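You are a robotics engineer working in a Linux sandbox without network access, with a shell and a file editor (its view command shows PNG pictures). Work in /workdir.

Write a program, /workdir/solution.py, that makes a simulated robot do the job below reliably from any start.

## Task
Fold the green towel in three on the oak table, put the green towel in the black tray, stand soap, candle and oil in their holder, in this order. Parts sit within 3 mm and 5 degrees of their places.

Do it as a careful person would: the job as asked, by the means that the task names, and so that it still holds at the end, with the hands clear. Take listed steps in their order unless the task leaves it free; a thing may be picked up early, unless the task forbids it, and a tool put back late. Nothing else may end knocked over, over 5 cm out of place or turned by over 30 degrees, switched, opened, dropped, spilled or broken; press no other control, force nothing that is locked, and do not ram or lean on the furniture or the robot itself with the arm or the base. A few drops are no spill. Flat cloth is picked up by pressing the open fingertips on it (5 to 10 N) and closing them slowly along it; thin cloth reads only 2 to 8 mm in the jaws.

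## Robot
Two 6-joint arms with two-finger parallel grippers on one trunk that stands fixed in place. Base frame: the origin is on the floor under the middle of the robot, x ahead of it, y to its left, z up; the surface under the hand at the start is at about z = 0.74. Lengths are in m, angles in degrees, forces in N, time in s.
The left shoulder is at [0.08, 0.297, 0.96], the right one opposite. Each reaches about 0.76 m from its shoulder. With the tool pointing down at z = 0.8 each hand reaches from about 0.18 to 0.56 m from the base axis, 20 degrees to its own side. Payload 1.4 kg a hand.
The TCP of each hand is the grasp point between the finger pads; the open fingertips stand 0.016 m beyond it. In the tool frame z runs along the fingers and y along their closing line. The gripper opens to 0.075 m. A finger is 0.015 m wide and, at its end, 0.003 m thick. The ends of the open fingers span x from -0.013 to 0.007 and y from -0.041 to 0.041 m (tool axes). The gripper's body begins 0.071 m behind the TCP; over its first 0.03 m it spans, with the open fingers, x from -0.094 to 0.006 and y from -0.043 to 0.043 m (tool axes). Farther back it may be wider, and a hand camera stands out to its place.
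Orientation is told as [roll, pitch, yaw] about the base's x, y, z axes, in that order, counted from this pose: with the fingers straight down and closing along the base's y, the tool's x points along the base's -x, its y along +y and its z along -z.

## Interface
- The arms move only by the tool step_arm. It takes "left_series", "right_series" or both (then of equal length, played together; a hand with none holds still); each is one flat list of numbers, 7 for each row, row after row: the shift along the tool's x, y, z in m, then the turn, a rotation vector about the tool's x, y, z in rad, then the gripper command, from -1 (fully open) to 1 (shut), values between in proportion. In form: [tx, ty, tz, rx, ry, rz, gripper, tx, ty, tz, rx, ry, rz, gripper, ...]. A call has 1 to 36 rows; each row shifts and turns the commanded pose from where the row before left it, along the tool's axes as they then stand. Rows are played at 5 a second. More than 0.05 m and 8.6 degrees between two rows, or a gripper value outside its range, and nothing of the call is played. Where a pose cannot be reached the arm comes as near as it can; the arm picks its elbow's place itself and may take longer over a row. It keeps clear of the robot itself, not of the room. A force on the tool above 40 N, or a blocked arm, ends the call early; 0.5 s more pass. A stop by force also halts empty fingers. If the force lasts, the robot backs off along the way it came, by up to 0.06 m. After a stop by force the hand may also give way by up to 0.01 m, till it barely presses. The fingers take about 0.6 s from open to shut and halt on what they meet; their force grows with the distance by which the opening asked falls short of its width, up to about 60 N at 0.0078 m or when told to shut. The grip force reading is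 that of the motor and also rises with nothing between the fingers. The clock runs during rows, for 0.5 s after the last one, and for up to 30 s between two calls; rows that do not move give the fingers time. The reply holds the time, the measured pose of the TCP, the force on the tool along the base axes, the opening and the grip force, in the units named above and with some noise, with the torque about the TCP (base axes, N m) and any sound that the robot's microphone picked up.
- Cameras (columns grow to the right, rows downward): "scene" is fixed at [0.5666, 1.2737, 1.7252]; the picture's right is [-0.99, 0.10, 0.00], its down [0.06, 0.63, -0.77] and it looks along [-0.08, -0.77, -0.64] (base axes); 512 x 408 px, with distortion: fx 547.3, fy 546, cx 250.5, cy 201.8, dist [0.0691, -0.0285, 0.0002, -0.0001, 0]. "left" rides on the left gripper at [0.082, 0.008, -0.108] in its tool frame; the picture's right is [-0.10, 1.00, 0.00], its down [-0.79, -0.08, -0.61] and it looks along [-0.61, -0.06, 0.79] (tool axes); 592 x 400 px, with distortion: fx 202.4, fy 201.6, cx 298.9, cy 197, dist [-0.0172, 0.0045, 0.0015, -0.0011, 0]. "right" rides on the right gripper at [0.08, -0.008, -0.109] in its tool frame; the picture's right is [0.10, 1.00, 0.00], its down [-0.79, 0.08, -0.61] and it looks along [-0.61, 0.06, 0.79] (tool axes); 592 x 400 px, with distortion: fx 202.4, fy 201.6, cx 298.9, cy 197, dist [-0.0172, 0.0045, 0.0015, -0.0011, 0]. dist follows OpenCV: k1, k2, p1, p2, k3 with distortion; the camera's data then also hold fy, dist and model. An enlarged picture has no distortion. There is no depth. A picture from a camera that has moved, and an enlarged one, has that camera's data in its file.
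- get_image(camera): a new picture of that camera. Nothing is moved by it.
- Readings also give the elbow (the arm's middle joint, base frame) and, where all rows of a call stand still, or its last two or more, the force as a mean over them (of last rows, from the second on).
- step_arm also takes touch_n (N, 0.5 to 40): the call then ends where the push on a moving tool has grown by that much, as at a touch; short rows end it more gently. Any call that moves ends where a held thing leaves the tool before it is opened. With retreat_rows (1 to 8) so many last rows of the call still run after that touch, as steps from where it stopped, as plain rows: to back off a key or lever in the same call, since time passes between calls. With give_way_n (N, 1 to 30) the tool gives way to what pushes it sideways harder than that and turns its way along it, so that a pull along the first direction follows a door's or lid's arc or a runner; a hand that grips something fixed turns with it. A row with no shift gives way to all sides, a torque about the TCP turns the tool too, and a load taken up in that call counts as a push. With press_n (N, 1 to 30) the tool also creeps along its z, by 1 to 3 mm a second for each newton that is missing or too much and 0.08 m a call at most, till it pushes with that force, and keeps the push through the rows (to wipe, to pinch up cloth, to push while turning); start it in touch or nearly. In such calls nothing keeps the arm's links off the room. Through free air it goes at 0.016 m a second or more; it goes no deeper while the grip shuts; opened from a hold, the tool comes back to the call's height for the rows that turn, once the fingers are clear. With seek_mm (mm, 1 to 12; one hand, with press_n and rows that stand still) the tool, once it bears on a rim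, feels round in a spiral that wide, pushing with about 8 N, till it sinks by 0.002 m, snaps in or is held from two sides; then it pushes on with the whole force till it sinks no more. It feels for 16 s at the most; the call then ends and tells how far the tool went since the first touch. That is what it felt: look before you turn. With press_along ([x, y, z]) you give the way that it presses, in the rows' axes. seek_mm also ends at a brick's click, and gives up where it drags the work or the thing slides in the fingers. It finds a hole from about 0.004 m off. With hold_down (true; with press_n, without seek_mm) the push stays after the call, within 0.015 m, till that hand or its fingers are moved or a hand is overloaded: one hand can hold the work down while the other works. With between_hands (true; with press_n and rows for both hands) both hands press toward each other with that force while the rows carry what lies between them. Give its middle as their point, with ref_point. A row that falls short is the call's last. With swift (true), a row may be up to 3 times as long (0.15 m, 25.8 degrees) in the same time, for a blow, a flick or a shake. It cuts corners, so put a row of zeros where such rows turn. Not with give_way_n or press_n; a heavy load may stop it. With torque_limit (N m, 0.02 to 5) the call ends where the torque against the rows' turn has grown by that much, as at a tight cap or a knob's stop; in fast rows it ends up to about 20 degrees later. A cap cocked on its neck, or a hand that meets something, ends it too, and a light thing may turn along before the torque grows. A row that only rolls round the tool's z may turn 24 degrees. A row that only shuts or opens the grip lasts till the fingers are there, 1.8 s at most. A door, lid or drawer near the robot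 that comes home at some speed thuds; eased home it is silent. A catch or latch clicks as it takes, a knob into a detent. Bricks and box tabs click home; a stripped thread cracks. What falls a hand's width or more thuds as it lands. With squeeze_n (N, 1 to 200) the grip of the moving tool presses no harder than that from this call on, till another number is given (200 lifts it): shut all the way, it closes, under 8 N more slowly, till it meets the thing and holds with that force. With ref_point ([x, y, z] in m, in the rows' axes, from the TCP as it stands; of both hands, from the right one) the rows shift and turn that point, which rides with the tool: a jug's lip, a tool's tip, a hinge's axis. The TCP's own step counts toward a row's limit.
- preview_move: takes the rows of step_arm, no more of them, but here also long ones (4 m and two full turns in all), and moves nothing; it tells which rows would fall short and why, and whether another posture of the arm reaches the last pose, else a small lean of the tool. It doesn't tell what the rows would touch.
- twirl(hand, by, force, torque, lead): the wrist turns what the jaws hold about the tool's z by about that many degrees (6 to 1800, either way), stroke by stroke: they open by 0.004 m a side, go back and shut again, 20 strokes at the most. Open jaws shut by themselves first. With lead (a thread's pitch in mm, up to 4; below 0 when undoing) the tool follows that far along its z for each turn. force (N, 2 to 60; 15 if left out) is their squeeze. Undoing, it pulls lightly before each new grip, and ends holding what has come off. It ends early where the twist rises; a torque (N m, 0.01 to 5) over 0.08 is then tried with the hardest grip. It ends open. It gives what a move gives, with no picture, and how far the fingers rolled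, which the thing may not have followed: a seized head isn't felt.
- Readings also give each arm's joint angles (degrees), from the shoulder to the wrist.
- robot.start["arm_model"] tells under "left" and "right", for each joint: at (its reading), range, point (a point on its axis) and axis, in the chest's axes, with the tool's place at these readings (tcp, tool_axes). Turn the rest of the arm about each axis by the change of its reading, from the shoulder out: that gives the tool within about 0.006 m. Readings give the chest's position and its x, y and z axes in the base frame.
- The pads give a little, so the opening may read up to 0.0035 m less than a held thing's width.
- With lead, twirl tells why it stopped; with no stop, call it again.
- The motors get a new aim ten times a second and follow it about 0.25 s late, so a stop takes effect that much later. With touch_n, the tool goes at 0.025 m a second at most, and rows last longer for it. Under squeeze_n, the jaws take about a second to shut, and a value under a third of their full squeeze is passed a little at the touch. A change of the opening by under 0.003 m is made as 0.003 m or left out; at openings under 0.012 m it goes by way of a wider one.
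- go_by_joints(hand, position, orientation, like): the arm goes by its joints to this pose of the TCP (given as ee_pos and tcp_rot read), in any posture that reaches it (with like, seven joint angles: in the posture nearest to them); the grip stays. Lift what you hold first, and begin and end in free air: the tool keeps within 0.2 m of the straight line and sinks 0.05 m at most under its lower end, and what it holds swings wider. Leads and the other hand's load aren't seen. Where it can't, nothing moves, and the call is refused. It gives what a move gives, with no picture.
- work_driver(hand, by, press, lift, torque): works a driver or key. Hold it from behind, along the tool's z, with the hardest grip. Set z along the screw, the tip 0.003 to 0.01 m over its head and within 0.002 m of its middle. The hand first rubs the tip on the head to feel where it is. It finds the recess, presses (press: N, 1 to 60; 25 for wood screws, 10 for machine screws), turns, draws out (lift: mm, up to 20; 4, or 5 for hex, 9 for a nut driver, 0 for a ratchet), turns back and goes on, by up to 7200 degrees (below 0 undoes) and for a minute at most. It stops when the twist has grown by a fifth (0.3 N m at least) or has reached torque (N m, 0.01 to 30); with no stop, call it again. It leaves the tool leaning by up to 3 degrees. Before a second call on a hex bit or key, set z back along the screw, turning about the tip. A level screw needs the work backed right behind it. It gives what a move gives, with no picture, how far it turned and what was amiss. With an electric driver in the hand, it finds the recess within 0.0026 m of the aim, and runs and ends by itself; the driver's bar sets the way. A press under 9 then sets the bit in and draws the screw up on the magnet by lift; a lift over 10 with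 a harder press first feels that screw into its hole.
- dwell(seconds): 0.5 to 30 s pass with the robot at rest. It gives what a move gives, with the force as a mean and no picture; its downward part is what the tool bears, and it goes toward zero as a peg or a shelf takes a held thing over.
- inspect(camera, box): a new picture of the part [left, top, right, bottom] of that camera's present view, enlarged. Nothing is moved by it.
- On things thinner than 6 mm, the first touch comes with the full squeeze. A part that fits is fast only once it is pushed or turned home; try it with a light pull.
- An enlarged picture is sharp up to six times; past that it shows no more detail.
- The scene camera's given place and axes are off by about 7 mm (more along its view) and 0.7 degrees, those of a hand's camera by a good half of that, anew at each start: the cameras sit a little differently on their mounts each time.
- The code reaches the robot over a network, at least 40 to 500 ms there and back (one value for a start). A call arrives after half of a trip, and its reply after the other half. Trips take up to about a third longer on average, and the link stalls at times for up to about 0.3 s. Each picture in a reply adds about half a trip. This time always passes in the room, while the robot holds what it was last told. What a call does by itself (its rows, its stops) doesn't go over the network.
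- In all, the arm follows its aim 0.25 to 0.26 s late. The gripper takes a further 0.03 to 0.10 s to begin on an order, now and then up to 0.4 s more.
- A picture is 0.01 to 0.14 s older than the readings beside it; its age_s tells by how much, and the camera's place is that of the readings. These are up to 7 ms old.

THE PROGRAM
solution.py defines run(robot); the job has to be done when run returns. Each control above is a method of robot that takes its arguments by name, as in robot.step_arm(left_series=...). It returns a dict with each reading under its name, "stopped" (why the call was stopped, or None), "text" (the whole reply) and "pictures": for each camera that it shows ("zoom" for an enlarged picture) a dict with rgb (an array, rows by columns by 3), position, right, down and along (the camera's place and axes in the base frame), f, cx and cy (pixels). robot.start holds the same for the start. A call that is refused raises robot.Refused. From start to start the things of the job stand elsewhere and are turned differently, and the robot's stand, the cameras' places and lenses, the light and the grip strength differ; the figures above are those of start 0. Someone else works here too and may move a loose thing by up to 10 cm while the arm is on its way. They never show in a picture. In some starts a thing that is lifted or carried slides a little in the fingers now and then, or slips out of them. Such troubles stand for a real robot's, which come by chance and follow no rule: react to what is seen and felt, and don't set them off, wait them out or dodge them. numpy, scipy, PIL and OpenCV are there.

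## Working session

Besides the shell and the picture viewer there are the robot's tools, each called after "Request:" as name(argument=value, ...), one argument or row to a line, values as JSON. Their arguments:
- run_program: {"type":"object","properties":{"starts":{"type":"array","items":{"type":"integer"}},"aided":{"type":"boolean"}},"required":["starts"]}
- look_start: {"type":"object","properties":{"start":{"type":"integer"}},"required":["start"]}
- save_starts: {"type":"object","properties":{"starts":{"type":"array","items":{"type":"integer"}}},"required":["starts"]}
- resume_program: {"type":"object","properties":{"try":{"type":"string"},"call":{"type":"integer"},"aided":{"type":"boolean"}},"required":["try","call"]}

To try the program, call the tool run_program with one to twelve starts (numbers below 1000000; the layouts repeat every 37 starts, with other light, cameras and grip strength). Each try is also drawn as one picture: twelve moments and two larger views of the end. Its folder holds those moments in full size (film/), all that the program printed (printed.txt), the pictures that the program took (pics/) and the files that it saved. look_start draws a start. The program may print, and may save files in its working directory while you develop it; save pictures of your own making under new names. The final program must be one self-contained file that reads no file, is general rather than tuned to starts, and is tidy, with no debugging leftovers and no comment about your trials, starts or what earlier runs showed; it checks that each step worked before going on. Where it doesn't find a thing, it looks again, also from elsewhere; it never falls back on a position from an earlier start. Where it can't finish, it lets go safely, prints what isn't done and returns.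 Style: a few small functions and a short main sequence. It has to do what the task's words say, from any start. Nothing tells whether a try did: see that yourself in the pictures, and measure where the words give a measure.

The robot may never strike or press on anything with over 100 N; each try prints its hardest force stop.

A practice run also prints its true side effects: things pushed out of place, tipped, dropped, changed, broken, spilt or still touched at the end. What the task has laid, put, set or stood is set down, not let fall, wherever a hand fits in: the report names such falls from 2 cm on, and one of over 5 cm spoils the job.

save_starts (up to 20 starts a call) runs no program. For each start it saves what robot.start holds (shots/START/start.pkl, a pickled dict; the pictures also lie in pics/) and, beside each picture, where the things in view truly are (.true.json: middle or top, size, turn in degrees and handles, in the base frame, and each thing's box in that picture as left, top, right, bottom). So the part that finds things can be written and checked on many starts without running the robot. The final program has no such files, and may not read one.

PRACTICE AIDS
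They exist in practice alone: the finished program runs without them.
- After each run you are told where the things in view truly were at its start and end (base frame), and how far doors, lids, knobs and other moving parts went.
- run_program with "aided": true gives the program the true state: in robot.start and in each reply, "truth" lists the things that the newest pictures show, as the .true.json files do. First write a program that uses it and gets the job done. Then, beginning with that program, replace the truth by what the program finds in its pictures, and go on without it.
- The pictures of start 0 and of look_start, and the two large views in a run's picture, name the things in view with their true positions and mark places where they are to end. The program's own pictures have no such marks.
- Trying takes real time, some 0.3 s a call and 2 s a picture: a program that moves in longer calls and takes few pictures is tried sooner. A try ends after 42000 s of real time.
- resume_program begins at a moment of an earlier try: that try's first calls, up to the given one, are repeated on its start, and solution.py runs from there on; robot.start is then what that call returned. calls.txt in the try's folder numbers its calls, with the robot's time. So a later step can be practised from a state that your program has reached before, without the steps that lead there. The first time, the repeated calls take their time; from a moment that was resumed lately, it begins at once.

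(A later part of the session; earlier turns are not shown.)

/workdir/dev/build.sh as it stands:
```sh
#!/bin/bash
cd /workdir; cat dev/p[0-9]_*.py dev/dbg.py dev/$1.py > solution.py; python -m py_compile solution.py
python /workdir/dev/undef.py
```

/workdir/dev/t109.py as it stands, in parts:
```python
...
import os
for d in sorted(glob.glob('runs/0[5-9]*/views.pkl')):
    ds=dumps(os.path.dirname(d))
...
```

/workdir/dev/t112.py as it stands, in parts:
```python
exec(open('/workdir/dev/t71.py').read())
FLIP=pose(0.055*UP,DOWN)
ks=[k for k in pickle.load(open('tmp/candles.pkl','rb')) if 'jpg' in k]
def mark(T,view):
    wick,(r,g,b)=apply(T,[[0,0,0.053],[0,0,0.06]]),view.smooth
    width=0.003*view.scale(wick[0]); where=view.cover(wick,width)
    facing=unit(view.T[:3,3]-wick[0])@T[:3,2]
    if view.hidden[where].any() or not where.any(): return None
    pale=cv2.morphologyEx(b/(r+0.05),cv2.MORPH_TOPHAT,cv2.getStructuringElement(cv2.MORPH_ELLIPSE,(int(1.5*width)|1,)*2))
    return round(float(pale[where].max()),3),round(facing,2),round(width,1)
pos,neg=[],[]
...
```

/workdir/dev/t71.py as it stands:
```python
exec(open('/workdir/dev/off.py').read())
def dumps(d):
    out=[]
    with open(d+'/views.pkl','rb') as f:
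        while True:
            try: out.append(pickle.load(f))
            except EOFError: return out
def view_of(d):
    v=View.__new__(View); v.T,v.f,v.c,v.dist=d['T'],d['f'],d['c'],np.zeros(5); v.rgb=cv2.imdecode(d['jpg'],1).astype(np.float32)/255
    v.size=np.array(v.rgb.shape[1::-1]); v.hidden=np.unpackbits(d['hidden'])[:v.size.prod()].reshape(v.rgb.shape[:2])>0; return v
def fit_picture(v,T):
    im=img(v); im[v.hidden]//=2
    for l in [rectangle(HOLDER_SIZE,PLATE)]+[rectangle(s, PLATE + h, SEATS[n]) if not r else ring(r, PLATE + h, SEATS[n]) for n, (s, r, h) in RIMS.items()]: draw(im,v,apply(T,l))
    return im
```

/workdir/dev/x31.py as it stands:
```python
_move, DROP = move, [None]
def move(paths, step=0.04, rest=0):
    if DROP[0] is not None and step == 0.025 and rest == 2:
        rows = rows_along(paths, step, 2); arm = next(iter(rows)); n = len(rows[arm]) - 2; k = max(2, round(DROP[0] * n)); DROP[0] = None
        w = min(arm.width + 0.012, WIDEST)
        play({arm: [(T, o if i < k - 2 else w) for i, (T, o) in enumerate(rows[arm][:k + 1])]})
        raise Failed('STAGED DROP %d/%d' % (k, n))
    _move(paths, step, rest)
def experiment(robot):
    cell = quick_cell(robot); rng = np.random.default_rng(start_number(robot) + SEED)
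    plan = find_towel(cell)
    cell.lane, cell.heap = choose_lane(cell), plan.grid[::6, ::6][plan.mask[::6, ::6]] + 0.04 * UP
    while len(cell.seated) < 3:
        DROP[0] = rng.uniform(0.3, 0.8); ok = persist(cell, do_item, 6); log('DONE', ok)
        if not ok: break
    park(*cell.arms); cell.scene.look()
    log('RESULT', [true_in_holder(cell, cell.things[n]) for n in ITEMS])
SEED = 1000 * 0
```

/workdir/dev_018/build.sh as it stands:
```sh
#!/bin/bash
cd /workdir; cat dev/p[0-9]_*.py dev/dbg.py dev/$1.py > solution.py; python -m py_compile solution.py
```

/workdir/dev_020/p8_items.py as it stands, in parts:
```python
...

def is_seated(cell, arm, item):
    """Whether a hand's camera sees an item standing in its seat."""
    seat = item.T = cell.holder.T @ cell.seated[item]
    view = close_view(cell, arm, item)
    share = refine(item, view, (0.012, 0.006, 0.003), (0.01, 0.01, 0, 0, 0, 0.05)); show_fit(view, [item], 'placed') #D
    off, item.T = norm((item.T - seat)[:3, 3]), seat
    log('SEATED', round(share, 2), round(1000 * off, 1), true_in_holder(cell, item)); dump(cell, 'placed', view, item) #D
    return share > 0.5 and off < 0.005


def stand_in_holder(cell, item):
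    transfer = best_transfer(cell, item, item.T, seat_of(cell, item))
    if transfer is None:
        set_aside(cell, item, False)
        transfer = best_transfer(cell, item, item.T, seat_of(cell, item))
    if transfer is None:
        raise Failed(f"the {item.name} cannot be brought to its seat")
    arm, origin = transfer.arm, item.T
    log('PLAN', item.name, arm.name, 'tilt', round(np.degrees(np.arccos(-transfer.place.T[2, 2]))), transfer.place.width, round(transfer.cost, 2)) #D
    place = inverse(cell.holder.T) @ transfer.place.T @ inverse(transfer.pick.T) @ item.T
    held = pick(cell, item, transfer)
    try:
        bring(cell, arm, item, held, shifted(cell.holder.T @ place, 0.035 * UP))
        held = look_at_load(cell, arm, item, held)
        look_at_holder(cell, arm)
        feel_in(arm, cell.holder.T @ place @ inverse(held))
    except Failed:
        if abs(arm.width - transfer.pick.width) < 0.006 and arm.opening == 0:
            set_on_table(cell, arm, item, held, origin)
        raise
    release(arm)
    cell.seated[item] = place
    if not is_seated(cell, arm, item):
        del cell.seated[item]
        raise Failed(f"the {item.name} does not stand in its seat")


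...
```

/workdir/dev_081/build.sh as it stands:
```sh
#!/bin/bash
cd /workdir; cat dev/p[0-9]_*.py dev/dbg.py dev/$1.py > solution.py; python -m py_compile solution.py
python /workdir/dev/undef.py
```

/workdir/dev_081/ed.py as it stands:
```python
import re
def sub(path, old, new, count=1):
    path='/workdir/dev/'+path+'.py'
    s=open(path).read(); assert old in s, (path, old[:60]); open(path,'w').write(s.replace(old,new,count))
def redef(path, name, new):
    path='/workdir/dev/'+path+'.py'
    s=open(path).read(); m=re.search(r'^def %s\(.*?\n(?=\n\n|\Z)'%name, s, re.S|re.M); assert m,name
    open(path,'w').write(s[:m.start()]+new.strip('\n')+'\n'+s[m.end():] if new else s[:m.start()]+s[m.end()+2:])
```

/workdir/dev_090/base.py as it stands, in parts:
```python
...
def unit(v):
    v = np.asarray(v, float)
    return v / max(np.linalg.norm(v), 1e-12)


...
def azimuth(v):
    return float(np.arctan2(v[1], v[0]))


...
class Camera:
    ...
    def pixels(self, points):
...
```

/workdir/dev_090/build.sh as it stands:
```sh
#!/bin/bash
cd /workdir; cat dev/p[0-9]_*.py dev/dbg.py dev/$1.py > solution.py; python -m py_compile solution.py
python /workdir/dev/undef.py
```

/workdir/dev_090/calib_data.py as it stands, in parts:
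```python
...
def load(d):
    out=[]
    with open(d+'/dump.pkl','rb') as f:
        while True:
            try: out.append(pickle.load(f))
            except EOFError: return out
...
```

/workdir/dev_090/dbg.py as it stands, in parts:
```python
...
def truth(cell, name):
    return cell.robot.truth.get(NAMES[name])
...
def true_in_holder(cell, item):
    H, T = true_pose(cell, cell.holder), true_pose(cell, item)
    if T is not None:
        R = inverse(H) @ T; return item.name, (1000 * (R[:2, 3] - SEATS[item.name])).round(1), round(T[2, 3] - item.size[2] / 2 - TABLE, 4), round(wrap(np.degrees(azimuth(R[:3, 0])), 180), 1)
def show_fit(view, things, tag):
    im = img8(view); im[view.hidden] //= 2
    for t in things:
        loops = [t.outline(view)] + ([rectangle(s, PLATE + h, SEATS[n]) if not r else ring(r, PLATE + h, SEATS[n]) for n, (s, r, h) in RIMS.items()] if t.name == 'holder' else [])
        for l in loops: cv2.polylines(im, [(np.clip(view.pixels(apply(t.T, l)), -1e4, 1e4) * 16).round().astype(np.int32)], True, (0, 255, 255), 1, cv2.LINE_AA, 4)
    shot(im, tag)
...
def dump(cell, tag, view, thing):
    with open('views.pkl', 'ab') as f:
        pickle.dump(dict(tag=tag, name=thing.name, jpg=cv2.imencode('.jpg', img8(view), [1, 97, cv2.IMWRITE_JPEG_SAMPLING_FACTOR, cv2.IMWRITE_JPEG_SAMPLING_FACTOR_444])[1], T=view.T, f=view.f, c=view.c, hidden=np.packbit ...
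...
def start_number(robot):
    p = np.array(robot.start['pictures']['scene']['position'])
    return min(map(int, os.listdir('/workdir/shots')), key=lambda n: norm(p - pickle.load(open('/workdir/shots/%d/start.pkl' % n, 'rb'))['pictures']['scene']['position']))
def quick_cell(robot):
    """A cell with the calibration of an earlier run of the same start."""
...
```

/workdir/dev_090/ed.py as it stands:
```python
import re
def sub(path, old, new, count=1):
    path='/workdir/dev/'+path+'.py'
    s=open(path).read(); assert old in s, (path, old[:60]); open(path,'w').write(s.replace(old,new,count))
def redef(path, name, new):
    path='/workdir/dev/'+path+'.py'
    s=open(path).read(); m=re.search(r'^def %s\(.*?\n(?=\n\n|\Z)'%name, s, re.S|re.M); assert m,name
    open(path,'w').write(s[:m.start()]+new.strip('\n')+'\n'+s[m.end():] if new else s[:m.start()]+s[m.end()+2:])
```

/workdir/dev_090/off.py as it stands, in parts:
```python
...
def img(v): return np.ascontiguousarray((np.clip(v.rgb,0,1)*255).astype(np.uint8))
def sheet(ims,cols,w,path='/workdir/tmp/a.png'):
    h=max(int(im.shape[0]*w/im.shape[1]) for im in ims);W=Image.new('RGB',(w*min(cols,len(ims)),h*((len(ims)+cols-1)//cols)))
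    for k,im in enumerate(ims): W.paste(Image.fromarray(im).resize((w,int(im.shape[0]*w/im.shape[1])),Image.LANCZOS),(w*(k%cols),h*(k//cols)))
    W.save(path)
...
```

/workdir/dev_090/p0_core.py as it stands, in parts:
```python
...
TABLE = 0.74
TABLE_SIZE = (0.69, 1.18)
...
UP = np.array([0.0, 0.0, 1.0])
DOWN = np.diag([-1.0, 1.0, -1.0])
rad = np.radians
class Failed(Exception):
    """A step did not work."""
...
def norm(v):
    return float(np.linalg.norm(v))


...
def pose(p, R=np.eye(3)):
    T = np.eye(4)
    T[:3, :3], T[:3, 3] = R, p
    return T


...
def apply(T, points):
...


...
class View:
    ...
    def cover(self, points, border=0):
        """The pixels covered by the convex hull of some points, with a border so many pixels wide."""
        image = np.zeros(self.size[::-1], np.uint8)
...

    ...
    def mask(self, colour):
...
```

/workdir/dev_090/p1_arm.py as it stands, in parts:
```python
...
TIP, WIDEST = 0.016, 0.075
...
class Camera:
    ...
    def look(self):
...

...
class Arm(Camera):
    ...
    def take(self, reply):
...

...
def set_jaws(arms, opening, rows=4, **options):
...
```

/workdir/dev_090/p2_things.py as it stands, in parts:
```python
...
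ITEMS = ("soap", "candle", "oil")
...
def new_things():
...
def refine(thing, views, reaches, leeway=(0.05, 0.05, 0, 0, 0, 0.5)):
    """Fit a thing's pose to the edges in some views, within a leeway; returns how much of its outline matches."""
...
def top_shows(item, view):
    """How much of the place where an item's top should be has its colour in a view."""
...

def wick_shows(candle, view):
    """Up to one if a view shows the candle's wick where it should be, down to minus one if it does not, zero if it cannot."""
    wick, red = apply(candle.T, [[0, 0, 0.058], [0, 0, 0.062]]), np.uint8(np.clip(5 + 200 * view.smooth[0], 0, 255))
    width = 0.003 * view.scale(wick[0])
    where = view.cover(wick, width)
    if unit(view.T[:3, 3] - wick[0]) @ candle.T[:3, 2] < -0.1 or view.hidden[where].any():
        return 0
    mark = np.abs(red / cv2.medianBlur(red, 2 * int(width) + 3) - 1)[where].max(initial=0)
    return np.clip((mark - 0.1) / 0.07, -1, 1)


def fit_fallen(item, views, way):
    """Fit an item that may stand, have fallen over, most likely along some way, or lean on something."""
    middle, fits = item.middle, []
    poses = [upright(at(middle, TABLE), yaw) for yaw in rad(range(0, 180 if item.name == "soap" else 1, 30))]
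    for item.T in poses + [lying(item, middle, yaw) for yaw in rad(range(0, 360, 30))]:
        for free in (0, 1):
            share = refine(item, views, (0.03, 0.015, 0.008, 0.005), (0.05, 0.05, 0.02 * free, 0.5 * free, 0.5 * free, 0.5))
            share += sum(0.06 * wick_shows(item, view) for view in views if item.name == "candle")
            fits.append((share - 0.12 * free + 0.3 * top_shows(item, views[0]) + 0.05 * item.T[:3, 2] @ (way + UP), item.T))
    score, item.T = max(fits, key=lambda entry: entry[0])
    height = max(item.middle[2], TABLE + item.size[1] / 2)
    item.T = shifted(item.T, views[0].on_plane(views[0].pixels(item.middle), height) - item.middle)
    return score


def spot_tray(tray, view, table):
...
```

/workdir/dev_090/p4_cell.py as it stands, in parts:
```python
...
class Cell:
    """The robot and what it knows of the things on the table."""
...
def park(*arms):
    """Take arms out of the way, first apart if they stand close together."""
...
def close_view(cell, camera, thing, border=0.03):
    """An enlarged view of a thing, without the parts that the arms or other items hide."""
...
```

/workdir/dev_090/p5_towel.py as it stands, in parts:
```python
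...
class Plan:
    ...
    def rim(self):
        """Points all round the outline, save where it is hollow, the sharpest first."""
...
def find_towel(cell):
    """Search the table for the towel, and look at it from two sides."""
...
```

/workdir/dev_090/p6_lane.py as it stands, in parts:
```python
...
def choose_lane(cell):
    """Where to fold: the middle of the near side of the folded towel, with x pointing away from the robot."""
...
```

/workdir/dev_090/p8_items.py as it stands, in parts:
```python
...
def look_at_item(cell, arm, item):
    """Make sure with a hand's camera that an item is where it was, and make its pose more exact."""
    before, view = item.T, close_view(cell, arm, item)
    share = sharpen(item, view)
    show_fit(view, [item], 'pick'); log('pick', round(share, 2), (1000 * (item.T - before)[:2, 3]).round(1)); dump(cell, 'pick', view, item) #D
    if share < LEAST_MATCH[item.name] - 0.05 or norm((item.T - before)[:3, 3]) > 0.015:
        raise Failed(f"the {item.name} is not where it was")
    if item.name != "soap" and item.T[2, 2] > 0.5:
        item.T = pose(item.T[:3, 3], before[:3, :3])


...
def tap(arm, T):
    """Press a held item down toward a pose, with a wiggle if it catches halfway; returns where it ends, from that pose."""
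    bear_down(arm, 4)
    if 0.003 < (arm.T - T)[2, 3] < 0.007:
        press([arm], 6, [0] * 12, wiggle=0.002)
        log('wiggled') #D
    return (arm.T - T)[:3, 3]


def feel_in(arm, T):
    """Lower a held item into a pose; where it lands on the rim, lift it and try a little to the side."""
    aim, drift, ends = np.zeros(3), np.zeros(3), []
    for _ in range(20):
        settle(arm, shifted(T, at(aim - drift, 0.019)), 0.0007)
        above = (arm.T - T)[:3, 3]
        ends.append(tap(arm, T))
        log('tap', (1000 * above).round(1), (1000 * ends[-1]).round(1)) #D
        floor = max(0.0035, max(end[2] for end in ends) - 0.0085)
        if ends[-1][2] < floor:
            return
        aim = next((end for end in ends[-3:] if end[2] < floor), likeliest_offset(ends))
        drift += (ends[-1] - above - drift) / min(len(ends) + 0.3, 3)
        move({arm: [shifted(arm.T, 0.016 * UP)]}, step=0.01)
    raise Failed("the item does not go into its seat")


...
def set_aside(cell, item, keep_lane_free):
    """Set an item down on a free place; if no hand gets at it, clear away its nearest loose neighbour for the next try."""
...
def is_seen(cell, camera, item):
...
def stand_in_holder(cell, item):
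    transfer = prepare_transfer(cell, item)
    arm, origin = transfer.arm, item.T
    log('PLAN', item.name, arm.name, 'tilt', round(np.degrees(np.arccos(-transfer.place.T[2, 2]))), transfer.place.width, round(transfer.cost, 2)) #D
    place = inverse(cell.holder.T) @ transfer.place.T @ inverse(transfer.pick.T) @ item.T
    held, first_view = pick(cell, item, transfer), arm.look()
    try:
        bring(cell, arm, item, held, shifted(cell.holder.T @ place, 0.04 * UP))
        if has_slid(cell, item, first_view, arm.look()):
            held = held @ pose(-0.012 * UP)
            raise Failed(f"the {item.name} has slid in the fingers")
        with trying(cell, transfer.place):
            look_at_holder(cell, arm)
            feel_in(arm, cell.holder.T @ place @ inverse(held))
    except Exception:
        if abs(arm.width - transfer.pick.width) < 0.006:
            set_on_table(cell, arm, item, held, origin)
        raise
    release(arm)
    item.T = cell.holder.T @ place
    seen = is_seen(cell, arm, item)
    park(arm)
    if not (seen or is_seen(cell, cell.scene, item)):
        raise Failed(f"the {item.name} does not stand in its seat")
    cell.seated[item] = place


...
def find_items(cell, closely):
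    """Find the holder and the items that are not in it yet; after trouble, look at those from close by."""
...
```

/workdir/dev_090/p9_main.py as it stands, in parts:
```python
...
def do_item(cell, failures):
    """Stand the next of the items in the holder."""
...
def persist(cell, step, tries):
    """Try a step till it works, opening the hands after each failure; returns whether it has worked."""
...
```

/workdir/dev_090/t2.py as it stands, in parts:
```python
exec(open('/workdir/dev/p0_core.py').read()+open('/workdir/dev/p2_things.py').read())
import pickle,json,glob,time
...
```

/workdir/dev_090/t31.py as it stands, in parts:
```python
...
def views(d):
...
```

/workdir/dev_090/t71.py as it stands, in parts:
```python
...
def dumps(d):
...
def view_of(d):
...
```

View /workdir/tmp/a.png

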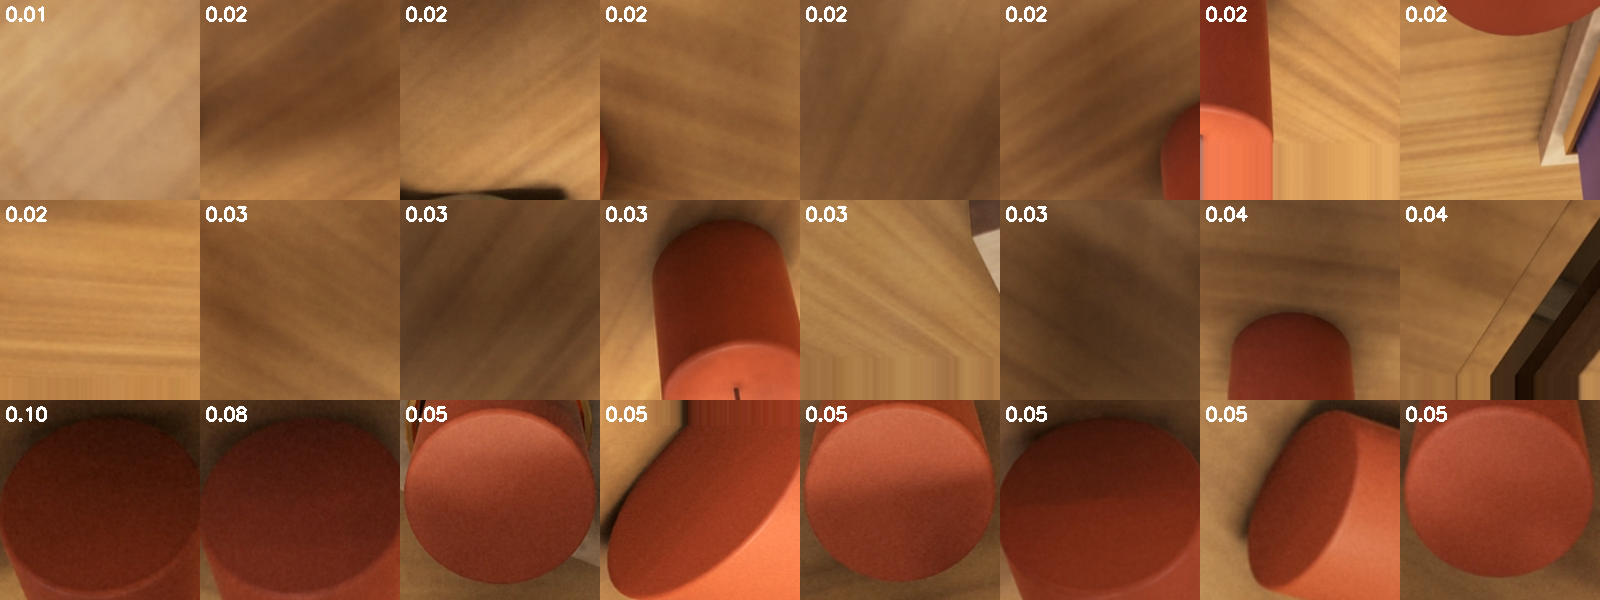

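```bash
cd /workdir/dev; python - <<'EOF'
from ed import *
redef('p2_things','wick_shows','''def wick_shows(T, view):
    """Up to one if a view shows a wick where a candle in some pose has it, down to minus one if not, zero if it cannot tell."""
    wick, (r, _, b) = apply(T, [[0, 0, 0.053], [0, 0, 0.06]]), view.smooth
    width = 0.003 * view.scale(wick[0])
    where = view.cover(wick, width)
    if unit(view.T[:3, 3] - wick[0]) @ T[:3, 2] < -0.1 or view.hidden[where].any() or not where.any():
        return 0
    pale = cv2.morphologyEx(b / (r + 0.1), cv2.MORPH_TOPHAT, np.ones([int(1.5 * width) + 1] * 2, np.uint8))
    return np.clip((pale[where].max() - 0.1) / 0.06, -1, 1)


def leans(item, view):
    """Whether an item that should stand in its seat looks tilted, going by its outline above the seat's rim."""
    before, scale = item.T, view.scale(item.middle)
    foot, top = np.minimum(item.shape, [1, 1, 0.014]), item.shape[item.shape[:, 2] > item.size[2] - 0.003]
    view.hidden |= view.cover(apply(before, foot), 0.004 * scale) & ~view.cover(apply(before, top), 0.006 * scale)
    refine(item, [view], (0.012, 0.006, 0.003), (0.003, 0.003, 0.002, 0.1, 0.1, 0.03))
    fitted, item.T = item.T, before
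    return fitted[2, 2] < np.cos(rad(5))
''')
sub('p2_things','''            share += sum(0.06 * wick_shows(item, view) for view in views if item.name == "candle")
''','')
sub('p2_things','''height) - item.middle)
    return score''','''height) - item.middle)
    if item.name == "candle":
        item.T = max((item.T, item.T @ pose(item.size[2] * UP, DOWN)), key=lambda T: sum(wick_shows(T, view) for view in views))
    return score''')
EOF
cd ..; cat > dev/t113.py <<'EOF'
exec(open('/workdir/dev/t71.py').read().replace("x","x"))
import inspect
src=open('/workdir/dev/p2_things.py').read(); src=src[src.index('def wick_shows'):src.index('def leans')]
exec(src.replace('wick_shows','mark').replace('np.clip((pale[where].max() - 0.1) / 0.06, -1, 1)','pale[where].max()'))
FLIP=pose(0.055*UP,DOWN)
ks=[k for k in pickle.load(open('tmp/candles.pkl','rb')) if 'jpg' in k]
pos,neg=[],[]
for k in ks:
    v=view_of(k); it=new_things()['candle']; it.T=k['pose']
    if k['raw']['tilt']==90: refine(it,[v],(0.012,0.006,0.003),(0.004,0.004,0,0,0,0.05))
    if top_shows(it,v)<0.8: continue
    for T,l in ((it.T,pos),(it.T@FLIP,neg)):
        m=mark(T,v)
        if m:
            c=v.pixels(apply(T,0.055*UP)); h=int(0.03*v.scale(T[:3,3])); im=cv2.resize(cv2.getRectSubPix(img(v),(2*h,2*h),tuple(map(float,c))),(200,200)); cv2.putText(im,'%.2f'%m,(5,20),0,0.6,(255,255,255),2)
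            l.append((round(float(m),3),k['run'],k['tag'],k['hand'] is not None,k['raw']['tilt'],im))
pos.sort(key=lambda e:e[0]); neg.sort(key=lambda e:-e[0])
print(len(pos),np.percentile([e[0] for e in pos],[1,5,25,50]),len(neg),np.percentile([e[0] for e in neg],[50,90]))
for e in pos[:12]: print('pos',*e[:-1])
print('hand',[e[0] for e in pos if e[3]][:10])
for e in neg[:4]: print('neg',*e[:-1])
sheet([e[-1] for e in pos[:12]+neg[:4]],8,200)
EOF
python dev/t113.py
```

```text
1126 [0.165 0.193 0.279 0.356] 46 [0.033 0.048]
pos 0.057 067_start5319 find True 0
pos 0.112 067_start5319 find True 0
pos 0.14 049_start5319 find True 0
pos 0.156 088_start56 find False 0
pos 0.16 088_start56 find False 0
pos 0.161 043_start46 placed False 0
pos 0.161 059_start56 find False 0
pos 0.162 055_start12 find False 0
pos 0.162 088_start56 find False 0
pos 0.164 059_start56 find False 0
pos 0.164 088_start56 find False 0
pos 0.165 068_start2014 find False 0
hand [0.057, 0.112, 0.14, 0.168, 0.18, 0.227, 0.227, 0.23, 0.247, 0.248]
neg 0.084 087_start50 pick True 90
neg 0.069 088_start66 pick True 90
neg 0.051 055_start10 find True 90
neg 0.05 055_start13 find True 90
```

```bash
cd /workdir; cat > dev/t114.py <<'EOF'
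exec(open('/workdir/dev/t71.py').read())
import os
for d in sorted(glob.glob('runs/0[5-9]*/views.pkl')):
    ds=[k for k in dumps(os.path.dirname(d)) if k['name']=='soap' and k['raw'] and 'tilt' in k['raw']]
    t=[(k['raw']['tilt'],k['raw']['yaw'],k['raw']['centre']) for k in ds]
    if len({a[0] for a in t})>1:
        i=next(i for i,a in enumerate(t) if a[0]>3)
        way=np.subtract(t[i][2],t[i-1][2])
        p=next((k for k in ds[i:] if k['tag']=='pick'),None)
        print(d[5:-10],'before yaw',t[i-1][1],'way',round(np.degrees(azimuth(way))),round(norm(way),2),'after',t[i][:2],t[i][2][2],'my top',p and round(np.degrees(azimuth(p['things']['soap'][:3,2]))),'end',t[-1][0],t[-1][2][2])
EOF
python dev/t114.py
```

```text
050_start304 before yaw 148.0 way -142 0.22 after (90, 148.0) 0.749 my top -49 end 169 0.791
055_start6 before yaw 35.0 way 173 0.04 after (90, -72.0) 0.749 my top 110 end 180 0.786
079_start60 before yaw 68.0 way -2 0.22 after (87, -55.0) 0.763 my top 125 end 0 0.786
079_start64 before yaw 9.0 way -1 0.23 after (60, 177.0) 0.763 my top None end 60 0.763
087_start41 before yaw -114.0 way -43 0.18 after (90, -175.0) 0.749 my top -85 end 180 0.786
087_start49 before yaw 80.0 way 47 0.07 after (90, 107.0) 0.749 my top 18 end 0 0.786
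087_start50 before yaw 58.0 way 160 0.05 after (90, 149.0) 0.77 my top 0 end 90 0.786
087_start51 before yaw -73.0 way 75 0.12 after (19, -83.0) 0.778 my top -88 end 0 0.786
087_start52 before yaw 80.0 way -33 0.19 after (81, 48.0) 0.758 my top -40 end 0 0.786
087_start54 before yaw -51.0 way 74 0.09 after (90, -50.0) 0.749 my top 130 end 90 0.786
088_start45 before yaw 148.0 way -134 0.14 after (90, 108.0) 0.749 my top 107 end 90 0.786
088_start58 before yaw 121.0 way 40 0.11 after (90, 134.0) 0.749 my top 41 end 90 0.786
088_start60 before yaw 68.0 way -20 0.08 after (90, 51.0) 0.749 my top -39 end 0 0.786
088_start65 before yaw -136.0 way -26 0.06 after (90, -112.0) 0.749 my top -22 end 0 0.786
088_start66 before yaw -24.0 way -105 0.15 after (90, -15.0) 0.749 my top -106 end 0 0.786
```

```bash
cd /workdir/dev; python - <<'EOF'
from ed import *
sub('p2_things','(pale[where].max() - 0.1) / 0.06','(pale[where].max() - 0.12) / 0.04')
sub('p8_items','''    if item.name != "soap" and item.T[2, 2] > 0.5:
''','''    if item.name == "candle" and wick_shows(item.T, view) < 0:
        raise Failed("the candle's wick is at its other end")
    if item.name != "soap" and abs(item.T[2, 2]) > 0.5:
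''')
sub('p8_items','if 0.003 < (arm.T - T)[2, 3] < 0.007:','if 0.002 < (arm.T - T)[2, 3] < 0.007:')
sub('p8_items','floor = max(0.0035, max(end[2] for end in ends) - 0.0085)','floor = max(0.002, np.median([end[2] for end in ends if 0.007 < end[2] < 0.016] or 0) - 0.008)')
redef('p8_items','is_seen','''def is_seated(cell, arm, item):
    """Take a hand away from an item that it has let go; returns whether the item is seen upright in its seat."""
    view = close_view(cell, arm, item)
    show_fit(view, [item], 'placed'); log('SEATED', arm.name, round(top_shows(item, view), 2), true_in_holder(cell, item), (truth(cell, item.name) or {}).get('tilt')); dump(cell, 'placed', view, item) #D
    park(arm)
    if top_shows(item, view) > 0.6:
        return item.name == "oil" or not leans(item, view)
    return top_shows(item, close_view(cell, cell.scene, item)) > 0.6
''')
sub('p8_items','''    seen = is_seen(cell, arm, item)
    park(arm)
    if not (seen or is_seen(cell, cell.scene, item)):
''','''    if not is_seated(cell, arm, item):
''')
sub('p2_things','''    fitted, item.T = item.T, before
''','''    fitted, item.T = item.T, before
    log('LEAN', round(np.degrees(np.arccos(fitted[2, 2])), 1)) #D
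''')
EOF
cd ..; grep -n "is_seen" dev/p*.py; cat > dev/t115.py <<'EOF'
exec(open('/workdir/dev/t71.py').read())
L=[]
def log(*a): L.append(a[1])
for k in pickle.load(open('tmp/placed.pkl','rb')):
    if k['name']=='oil': continue
    it=new_things()[k['name']]; it.T=k['things'][k['name']]
    if leans(it,view_of(k)): print(k['run'],k['name'],L[-1],k['raw']['tilt'])
print(len(L),np.sort(L)[-10:])
EOF
python dev/t115.py
cat > dev/x32.py <<'EOF'
def experiment(robot):
    now = robot.start; robot.start = pickle.load(open('/workdir/shots/2118/start.pkl', 'rb')); cell = Cell(robot); cell.extra = {'gauge': 0}
    e, th = pickle.load(open('/workdir/runs/091_start2118/replay_cal.pkl', 'rb'))
    for c, x in zip((cell.left, cell.right, cell.scene), e): c.errors = x
    for k, T in pickle.load(open('/workdir/tmp/placed.pkl', 'rb'))[-1]['things'].items(): cell.things[k].T = T
    cell.homes[cell.holder] = th['holder']
    cell.lane = pose([0.45, -0.2, TABLE])
    cell.left.wall = cell.right.wall = cell.table.T @ pose([TABLE_SIZE[0] / 2, 0, 0])
    for a in cell.arms: a.take(now); a.opening = min(a.width, WIDEST)
    log('IS SEATED', is_seated(cell, cell.left, cell.items[0])); set_jaws(cell.arms, WIDEST, squeeze_n=200)
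    persist(cell, lambda cell, n: do_item(cell, n + 1), 6)
    park(*cell.arms); cell.scene.look()
EOF
dev/build.sh x32
```

```text
runs/050_start304 soap 9.1 169
runs/055_start4 candle 14.8 113
runs/091_start2118 soap 6.3 10
214 [ 3.   3.2  3.4  3.4  3.6  3.8  3.9  6.3  9.1 14.8]
```

Request:
resume_program(
  try="091_start2118",
  call=377,
  aided=true,
)

```text
start 2118: the program ran to its end; ended at 904 s after 68 calls; force stops 0; side effects: none; picture: runs/093_start2118/film.png
truly, at the start (base frame, m): green towel middle [0.592, -0.071, 0.766], its own corners [[0.498, 0.009, 0.746], [0.585, -0.012, 0.743], [0.704, -0.171, 0.744], [0.615, -0.007, 0.743]], 20% lying open; oak table top [0.635, -0.08, 0.74], turned 90.0 degrees; guest tray top [0.53, -0.383, 0.745], turned -73.0 degrees; stone holder middle [0.738, 0.379, 0.755], turned -12.0 degrees; guest soap middle [0.537, 0.248, 0.77], turned 114.0 degrees; votive candle middle [0.373, 0.225, 0.767], turned -131.0 degrees; bath oil middle [0.512, 0.148, 0.782], turned -179.0 degrees; black pebble middle [0.459, 0.781, 0.748], turned -93.0 degrees; black tray middle [0.53, -0.383, 0.751], turned -73.0 degrees
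truly, at the end (base frame, m): green towel middle [0.537, -0.395, 0.754], its own corners [[0.381, -0.372, 0.757], [0.667, -0.306, 0.755], [0.717, -0.413, 0.761], [0.441, -0.514, 0.769]], 37% lying open; oak table top [0.635, -0.08, 0.74], turned 90.0 degrees; guest tray top [0.53, -0.383, 0.745], turned -73.0 degrees; stone holder middle [0.71, 0.372, 0.755], turned 1.0 degrees; guest soap middle [0.71, 0.407, 0.786], turned -179.0 degrees; votive candle middle [0.433, 0.252, 0.767], turned -122.0 degrees; bath oil middle [0.466, 0.371, 0.782], turned -70.0 degrees
```

```bash
cd /workdir; grep -v "^  #" runs/093_start2118/log.txt | cut -c1-160; cat dev/x25.py
```

```text
SEATED left 0.96 ('soap', ([1.6, 0.6]), (0.021), (0.0)) 10
LEAN 8.1
IS SEATED False
find soap scene 0.64 1.0
examine soap [0.18 0.   0.98] [-1.5  4.7  1.4  1. ]
find candle scene 1.0 1.0
examine candle [0. 0. 1.] [-0.8  4.2  0.5 -0. ]
find oil scene 0.67 1.0
examine oil [0. 0. 1.] [-0.8  4.1  0.   0. ]
find holder scene 0.8 1.0
SURVEY [-0.6  3.9  0.   0.2]
STRAIN 9.02
ASIDE soap left [0.699 0.419] [0.55 0.44] tilt 60
pick 1.0 [-6.9 -0.2]
PLAN soap left tilt 50 0.018 3.56
pick 1.0 [ 5.3 -4.6]
load 0.78 0
holder 0.87 [-1.2  0.6 -0.6] left true [-1.8  4.4 -0.6 -0. ]
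tap [-0.3  0.1 19. ] [ 0.7  0.9 -1.7]
SEATED left 0.92 ('soap', ([ 0.6, -0.4]), (0.016), (0.0)) 0
LEAN 1.5
def experiment(robot):
    cell = quick_cell(robot)
    plan = find_towel(cell)
    cell.lane, cell.heap = choose_lane(cell), plan.grid[::6, ::6][plan.mask[::6, ::6]] + 0.04 * UP
    while len(cell.seated) < 3 and persist(cell, do_item, 5): pass
    save_state(cell, 'filled'); persist(cell, put_back, 3)
    park(*cell.arms); cell.scene.look()
    log('RESULT', [true_in_holder(cell, cell.things[n]) for n in ITEMS])
```

```bash
cd /workdir; cat > dev/x33.py <<'EOF'
exec(open('/workdir/dev/x31.py').read().replace('def experiment', 'def drops'))
_wick, _seated, ALARM = wick_shows, is_seated, set()
def is_seated(cell, arm, item):
    ok = _seated(cell, arm, item)
    if item.name in ALARM: ALARM.remove(item.name); log('STAGED ALARM'); return False
    return ok
def experiment(robot):
    global wick_shows
    n = start_number(robot)
    if n in (50, 58, 61, 66): return drops(robot)
    cell = quick_cell(robot)
    plan = find_towel(cell)
    cell.lane, cell.heap = choose_lane(cell), plan.grid[::6, ::6][plan.mask[::6, ::6]] + 0.04 * UP
    candle = cell.items[1]; wick_shows = lambda T, v: 1
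    find_items(cell, False); candle.T = candle.T @ pose(0.055 * UP, DOWN)
    for _ in range(2): persist(cell, lambda c, k: set_aside(cell, candle, False), 1)
    wick_shows = _wick; park(*cell.arms); cell.scene.look(); log('STAGED TILT', truth(cell, 'candle')['tilt'])
    ALARM.update(ITEMS[:2] if n % 2 else ITEMS[::2])
    while len(cell.seated) < 3 and persist(cell, do_item, 7): pass
    park(*cell.arms); cell.scene.look()
    log('RESULT', [(true_in_holder(cell, cell.things[n]), truth(cell, n)['tilt']) for n in ITEMS])
EOF
dev/build.sh x33
```

```text
UNDEFINED {'drops'}
```

Request:
run_program(
  starts=[50,58,61,66,45,304,305,7,12,63],
  aided=true,
)

```text
start 50: the program ran to its end; ended at 328 s after 214 calls; force stops 0; side effects: none; picture: runs/094_start50/film.png
truly, at the start (base frame, m): green towel middle [0.469, -0.099, 0.765], its own corners [[0.353, -0.045, 0.748], [0.461, -0.045, 0.743], [0.6, -0.169, 0.747], [0.479, -0.032, 0.75]], 22% lying open; oak table top [0.535, -0.08, 0.74], turned 90.0 degrees; guest tray top [0.475, -0.433, 0.745], turned -71.0 degrees; stone holder middle [0.438, 0.415, 0.755], turned 68.0 degrees; guest soap middle [0.455, 0.261, 0.77], turned 58.0 degrees; votive candle middle [0.411, 0.117, 0.767], turned -176.0 degrees; bath oil middle [0.289, 0.164, 0.782], turned 98.0 degrees
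truly, at the end (base frame, m): green towel middle [0.469, -0.099, 0.765], its own corners [[0.353, -0.045, 0.748], [0.461, -0.045, 0.743], [0.6, -0.169, 0.747], [0.479, -0.032, 0.75]], 22% lying open; oak table top [0.535, -0.08, 0.74], turned 90.0 degrees; guest tray top [0.475, -0.433, 0.745], turned -71.0 degrees; stone holder middle [0.438, 0.415, 0.755], turned 68.0 degrees; guest soap middle [0.405, 0.429, 0.786], turned 68.0 degrees; votive candle middle [0.447, 0.381, 0.783], turned -149.0 degrees; bath oil middle [0.469, 0.438, 0.798], turned -177.0 degrees

start 58: the program ran to its end; ended at 676 s after 373 calls; force stops 0; side effects: none; picture: runs/094_start58/film.png
truly, at the start (base frame, m): green towel middle [0.503, 0.191, 0.768], its own corners [[0.401, 0.265, 0.745], [0.505, 0.252, 0.743], [0.629, 0.117, 0.743], [0.541, 0.252, 0.743]], 19% lying open; guest tray top [0.505, -0.233, 0.745], turned -103.0 degrees; stone holder middle [0.589, 0.544, 0.755], turned 175.0 degrees; guest soap middle [0.372, 0.333, 0.77], turned 121.0 degrees; votive candle middle [0.46, 0.564, 0.767], turned -11.0 degrees; bath oil middle [0.317, 0.602, 0.782], turned 137.0 degrees; black tray middle [0.505, -0.233, 0.751], turned -103.0 degrees
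truly, at the end (base frame, m): green towel middle [0.503, 0.193, 0.767], its own corners [[0.399, 0.264, 0.745], [0.503, 0.255, 0.743], [0.628, 0.117, 0.743], [0.542, 0.253, 0.743]], 19% lying open; guest tray top [0.505, -0.233, 0.745], turned -103.0 degrees; stone holder middle [0.589, 0.544, 0.755], turned 175.0 degrees; guest soap middle [0.586, 0.509, 0.786], turned 174.0 degrees; votive candle middle [0.619, 0.562, 0.783], turned -70.0 degrees; bath oil middle [0.559, 0.568, 0.798], turned 153.0 degrees

start 61: the program ran to its end; ended at 350 s after 238 calls; force stops 0; side effects: none; picture: runs/094_start61/film.png
truly, at the start (base frame, m): green towel middle [0.46, 0.047, 0.766], its own corners [[0.345, 0.109, 0.748], [0.44, 0.112, 0.743], [0.586, -0.03, 0.743], [0.456, 0.113, 0.747]], 20% lying open; oak table top [0.485, 0.07, 0.74], turned 90.0 degrees; guest tray top [0.352, -0.344, 0.745], turned -95.0 degrees; stone holder middle [0.45, 0.545, 0.755], turned 66.0 degrees; guest soap middle [0.367, 0.377, 0.77], turned -162.0 degrees; votive candle middle [0.289, 0.521, 0.767], turned 123.0 degrees; bath oil middle [0.2, 0.476, 0.782], turned 176.0 degrees
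truly, at the end (base frame, m): green towel middle [0.46, 0.047, 0.766], its own corners [[0.345, 0.109, 0.748], [0.44, 0.112, 0.743], [0.586, -0.03, 0.743], [0.456, 0.113, 0.747]], 20% lying open; oak table top [0.485, 0.07, 0.74], turned 90.0 degrees; guest tray top [0.352, -0.344, 0.745], turned -95.0 degrees; stone holder middle [0.45, 0.545, 0.755], turned 66.0 degrees; guest soap middle [0.418, 0.561, 0.786], turned -114.0 degrees; votive candle middle [0.457, 0.512, 0.783], turned 22.0 degrees; bath oil middle [0.483, 0.567, 0.798], turned -123.0 degrees

start 66: the program ran to its end; ended at 397 s after 257 calls; force stops 0; side effects: none; picture: runs/094_start66/film.png
truly, at the start (base frame, m): green towel middle [0.433, 0.174, 0.769], its own corners [[0.34, 0.258, 0.748], [0.43, 0.236, 0.743], [0.551, 0.085, 0.743], [0.46, 0.244, 0.743]], 18% lying open; oak table top [0.485, 0.17, 0.74], turned 90.0 degrees; guest tray top [0.375, -0.187, 0.745], turned -68.0 degrees; stone holder middle [0.33, 0.415, 0.755], turned -9.0 degrees; guest soap middle [0.407, 0.639, 0.77], turned -24.0 degrees; votive candle middle [0.483, 0.529, 0.767], turned 58.0 degrees; bath oil middle [0.52, 0.645, 0.782], turned 152.0 degrees; black tray middle [0.375, -0.187, 0.751], turned -68.0 degrees
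truly, at the end (base frame, m): green towel middle [0.433, 0.174, 0.769], its own corners [[0.34, 0.258, 0.748], [0.43, 0.236, 0.743], [0.551, 0.085, 0.743], [0.46, 0.244, 0.743]], 18% lying open; guest tray top [0.375, -0.187, 0.745], turned -68.0 degrees; stone holder middle [0.33, 0.415, 0.755], turned -9.0 degrees; guest soap middle [0.336, 0.45, 0.786], turned -10.0 degrees; votive candle middle [0.298, 0.4, 0.783], turned 20.0 degrees; bath oil middle [0.359, 0.389, 0.798], turned 167.0 degrees

start 45: the program ran to its end; ended at 951 s after 454 calls; force stops 0; side effects: none; picture: runs/094_start45/film.png
truly, at the start (base frame, m): green towel middle [0.514, -0.101, 0.768], its own corners [[0.476, 0.019, 0.748], [0.55, -0.053, 0.743], [0.563, -0.238, 0.743], [0.589, -0.06, 0.743]], 19% lying open; oak table top [0.534, -0.152, 0.74], turned 45.0 degrees; guest tray top [0.209, -0.346, 0.745], turned -117.0 degrees; stone holder middle [0.771, 0.251, 0.755], turned 135.0 degrees; guest soap middle [0.642, 0.251, 0.77], turned 148.0 degrees; votive candle middle [0.506, 0.114, 0.767], turned -49.0 degrees; bath oil middle [0.453, 0.194, 0.782], turned 94.0 degrees; black tray middle [0.209, -0.346, 0.751], turned -117.0 degrees
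truly, at the end (base frame, m): green towel middle [0.513, -0.1, 0.766], its own corners [[0.457, 0.025, 0.751], [0.548, -0.05, 0.743], [0.562, -0.237, 0.743], [0.592, -0.059, 0.743]], 21% lying open; guest tray top [0.209, -0.346, 0.745], turned -117.0 degrees; stone holder middle [0.657, 0.261, 0.755], turned 131.0 degrees; guest soap middle [0.63, 0.238, 0.786], turned 131.0 degrees; votive candle middle [0.691, 0.252, 0.783], turned 16.0 degrees; bath oil middle [0.652, 0.3, 0.798], turned 118.0 degrees; black tray middle [0.209, -0.346, 0.751], turned -117.0 degrees

start 304: the program ran to its end; ended at 1123 s after 592 calls; force stops 0; side effects: gs candle on the floor; picture: runs/094_start304/film.png
truly, at the start (base frame, m): green towel middle [0.514, -0.101, 0.768], its own corners [[0.476, 0.019, 0.748], [0.55, -0.053, 0.743], [0.563, -0.237, 0.743], [0.589, -0.06, 0.743]], 19% lying open; oak table top [0.534, -0.152, 0.74], turned 45.0 degrees; guest tray top [0.209, -0.346, 0.745], turned -117.0 degrees; stone holder middle [0.771, 0.251, 0.755], turned 135.0 degrees; guest soap middle [0.642, 0.251, 0.77], turned 148.0 degrees; votive candle middle [0.506, 0.114, 0.767], turned -49.0 degrees; bath oil middle [0.453, 0.194, 0.782], turned 94.0 degrees; black tray middle [0.209, -0.346, 0.751], turned -117.0 degrees
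truly, at the end (base frame, m): green towel middle [0.515, -0.1, 0.766], its own corners [[0.48, 0.023, 0.748], [0.549, -0.052, 0.743], [0.563, -0.237, 0.743], [0.592, -0.059, 0.743]], 20% lying open; guest tray top [0.209, -0.346, 0.745], turned -117.0 degrees; stone holder middle [0.651, 0.262, 0.755], turned 122.0 degrees; guest soap middle [0.621, 0.244, 0.786], turned -58.0 degrees; bath oil middle [0.453, 0.194, 0.782], turned 94.0 degrees; black tray middle [0.209, -0.346, 0.751], turned -117.0 degrees

start 305: the program ran to its end; ended at 753 s after 480 calls; force stops 0; side effects: none; picture: runs/094_start305/film.png
truly, at the start (base frame, m): green towel middle [0.592, -0.071, 0.766], its own corners [[0.498, 0.009, 0.746], [0.585, -0.013, 0.743], [0.704, -0.171, 0.744], [0.615, -0.008, 0.743]], 20% lying open; oak table top [0.635, -0.08, 0.74], turned 90.0 degrees; guest tray top [0.53, -0.383, 0.745], turned -73.0 degrees; stone holder middle [0.739, 0.379, 0.755], turned -12.0 degrees; guest soap middle [0.537, 0.248, 0.77], turned 114.0 degrees; votive candle middle [0.373, 0.225, 0.767], turned -132.0 degrees; bath oil middle [0.512, 0.148, 0.782], turned -179.0 degrees; black tray middle [0.53, -0.383, 0.751], turned -73.0 degrees; black pebble middle [0.46, 0.781, 0.748], turned -93.0 degrees
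truly, at the end (base frame, m): green towel middle [0.592, -0.071, 0.766], its own corners [[0.498, 0.009, 0.746], [0.585, -0.013, 0.743], [0.704, -0.171, 0.744], [0.615, -0.008, 0.743]], 20% lying open; guest tray top [0.53, -0.383, 0.745], turned -73.0 degrees; stone holder middle [0.714, 0.37, 0.755], turned 0.0 degrees; guest soap middle [0.715, 0.406, 0.786], turned 180.0 degrees; votive candle middle [0.687, 0.349, 0.783], turned 146.0 degrees; bath oil middle [0.747, 0.349, 0.798], turned -155.0 degrees

start 7: the program ran to its end; ended at 549 s after 320 calls; force stops 0; side effects: none; picture: runs/094_start7/film.png
truly, at the start (base frame, m): green towel middle [0.499, -0.104, 0.767], its own corners [[0.389, -0.048, 0.748], [0.488, -0.049, 0.743], [0.633, -0.169, 0.743], [0.49, -0.038, 0.743]], 20% lying open; oak table top [0.535, -0.08, 0.74], turned 90.0 degrees; guest tray top [0.41, -0.38, 0.745], turned -78.0 degrees; stone holder middle [0.416, 0.319, 0.755], turned 80.0 degrees; guest soap middle [0.458, 0.11, 0.77], turned 178.0 degrees; votive candle middle [0.263, 0.16, 0.767], turned 29.0 degrees; bath oil middle [0.318, 0.295, 0.782], turned 87.0 degrees; black tray middle [0.41, -0.38, 0.751], turned -78.0 degrees
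truly, at the end (base frame, m): green towel middle [0.499, -0.104, 0.767], its own corners [[0.389, -0.048, 0.748], [0.488, -0.049, 0.743], [0.633, -0.169, 0.743], [0.49, -0.038, 0.743]], 20% lying open; oak table top [0.535, -0.08, 0.74], turned 90.0 degrees; guest tray top [0.41, -0.38, 0.745], turned -78.0 degrees; stone holder middle [0.416, 0.319, 0.755], turned 80.0 degrees; guest soap middle [0.38, 0.324, 0.786], turned -99.0 degrees; votive candle middle [0.432, 0.287, 0.783], turned -123.0 degrees; bath oil middle [0.441, 0.348, 0.798], turned 144.0 degrees

start 12: the program ran to its end; ended at 353 s after 228 calls; force stops 0; side effects: none; picture: runs/094_start12/film.png
truly, at the start (base frame, m): green towel middle [0.524, -0.047, 0.769], its own corners [[0.459, 0.063, 0.743], [0.543, -0.007, 0.743], [0.587, -0.179, 0.743], [0.603, -0.001, 0.744]], 19% lying open; oak table top [0.535, -0.08, 0.74], turned 90.0 degrees; guest tray top [0.466, -0.406, 0.745], turned -83.0 degrees; stone holder middle [0.476, 0.332, 0.755], turned -138.0 degrees; guest soap middle [0.291, 0.345, 0.77], turned 80.0 degrees; votive candle middle [0.333, 0.243, 0.767], turned -171.0 degrees; bath oil middle [0.349, 0.348, 0.782], turned 150.0 degrees
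truly, at the end (base frame, m): green towel middle [0.524, -0.047, 0.769], its own corners [[0.459, 0.063, 0.743], [0.543, -0.007, 0.743], [0.587, -0.179, 0.743], [0.603, -0.001, 0.744]], 19% lying open; oak table top [0.535, -0.08, 0.74], turned 90.0 degrees; guest tray top [0.466, -0.406, 0.745], turned -83.0 degrees; stone holder middle [0.476, 0.332, 0.755], turned -138.0 degrees; guest soap middle [0.501, 0.305, 0.786], turned 42.0 degrees; votive candle middle [0.484, 0.366, 0.783], turned -123.0 degrees; bath oil middle [0.439, 0.325, 0.798], turned -155.0 degrees

start 63: the program ran to its end; ended at 709 s after 409 calls; force stops 0; side effects: none; picture: runs/094_start63/film.png
truly, at the start (base frame, m): green towel middle [0.476, -0.023, 0.763], its own corners [[0.377, 0.067, 0.749], [0.475, 0.03, 0.744], [0.567, -0.144, 0.743], [0.505, 0.031, 0.743]], 25% lying open; oak table top [0.485, -0.03, 0.74], turned 90.0 degrees; guest tray top [0.454, -0.39, 0.745], turned -109.0 degrees; stone holder middle [0.531, 0.456, 0.755], turned 40.0 degrees; guest soap middle [0.304, 0.257, 0.77], turned 95.0 degrees; votive candle middle [0.457, 0.267, 0.767], turned 12.0 degrees; bath oil middle [0.391, 0.318, 0.782], turned 170.0 degrees
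truly, at the end (base frame, m): green towel middle [0.476, -0.023, 0.763], its own corners [[0.377, 0.067, 0.749], [0.475, 0.03, 0.744], [0.567, -0.144, 0.743], [0.505, 0.031, 0.743]], 25% lying open; guest tray top [0.454, -0.39, 0.745], turned -109.0 degrees; stone holder middle [0.531, 0.456, 0.755], turned 40.0 degrees; guest soap middle [0.509, 0.483, 0.786], turned -140.0 degrees; votive candle middle [0.523, 0.422, 0.783], turned 93.0 degrees; bath oil middle [0.57, 0.462, 0.798], turned 167.0 degrees
```

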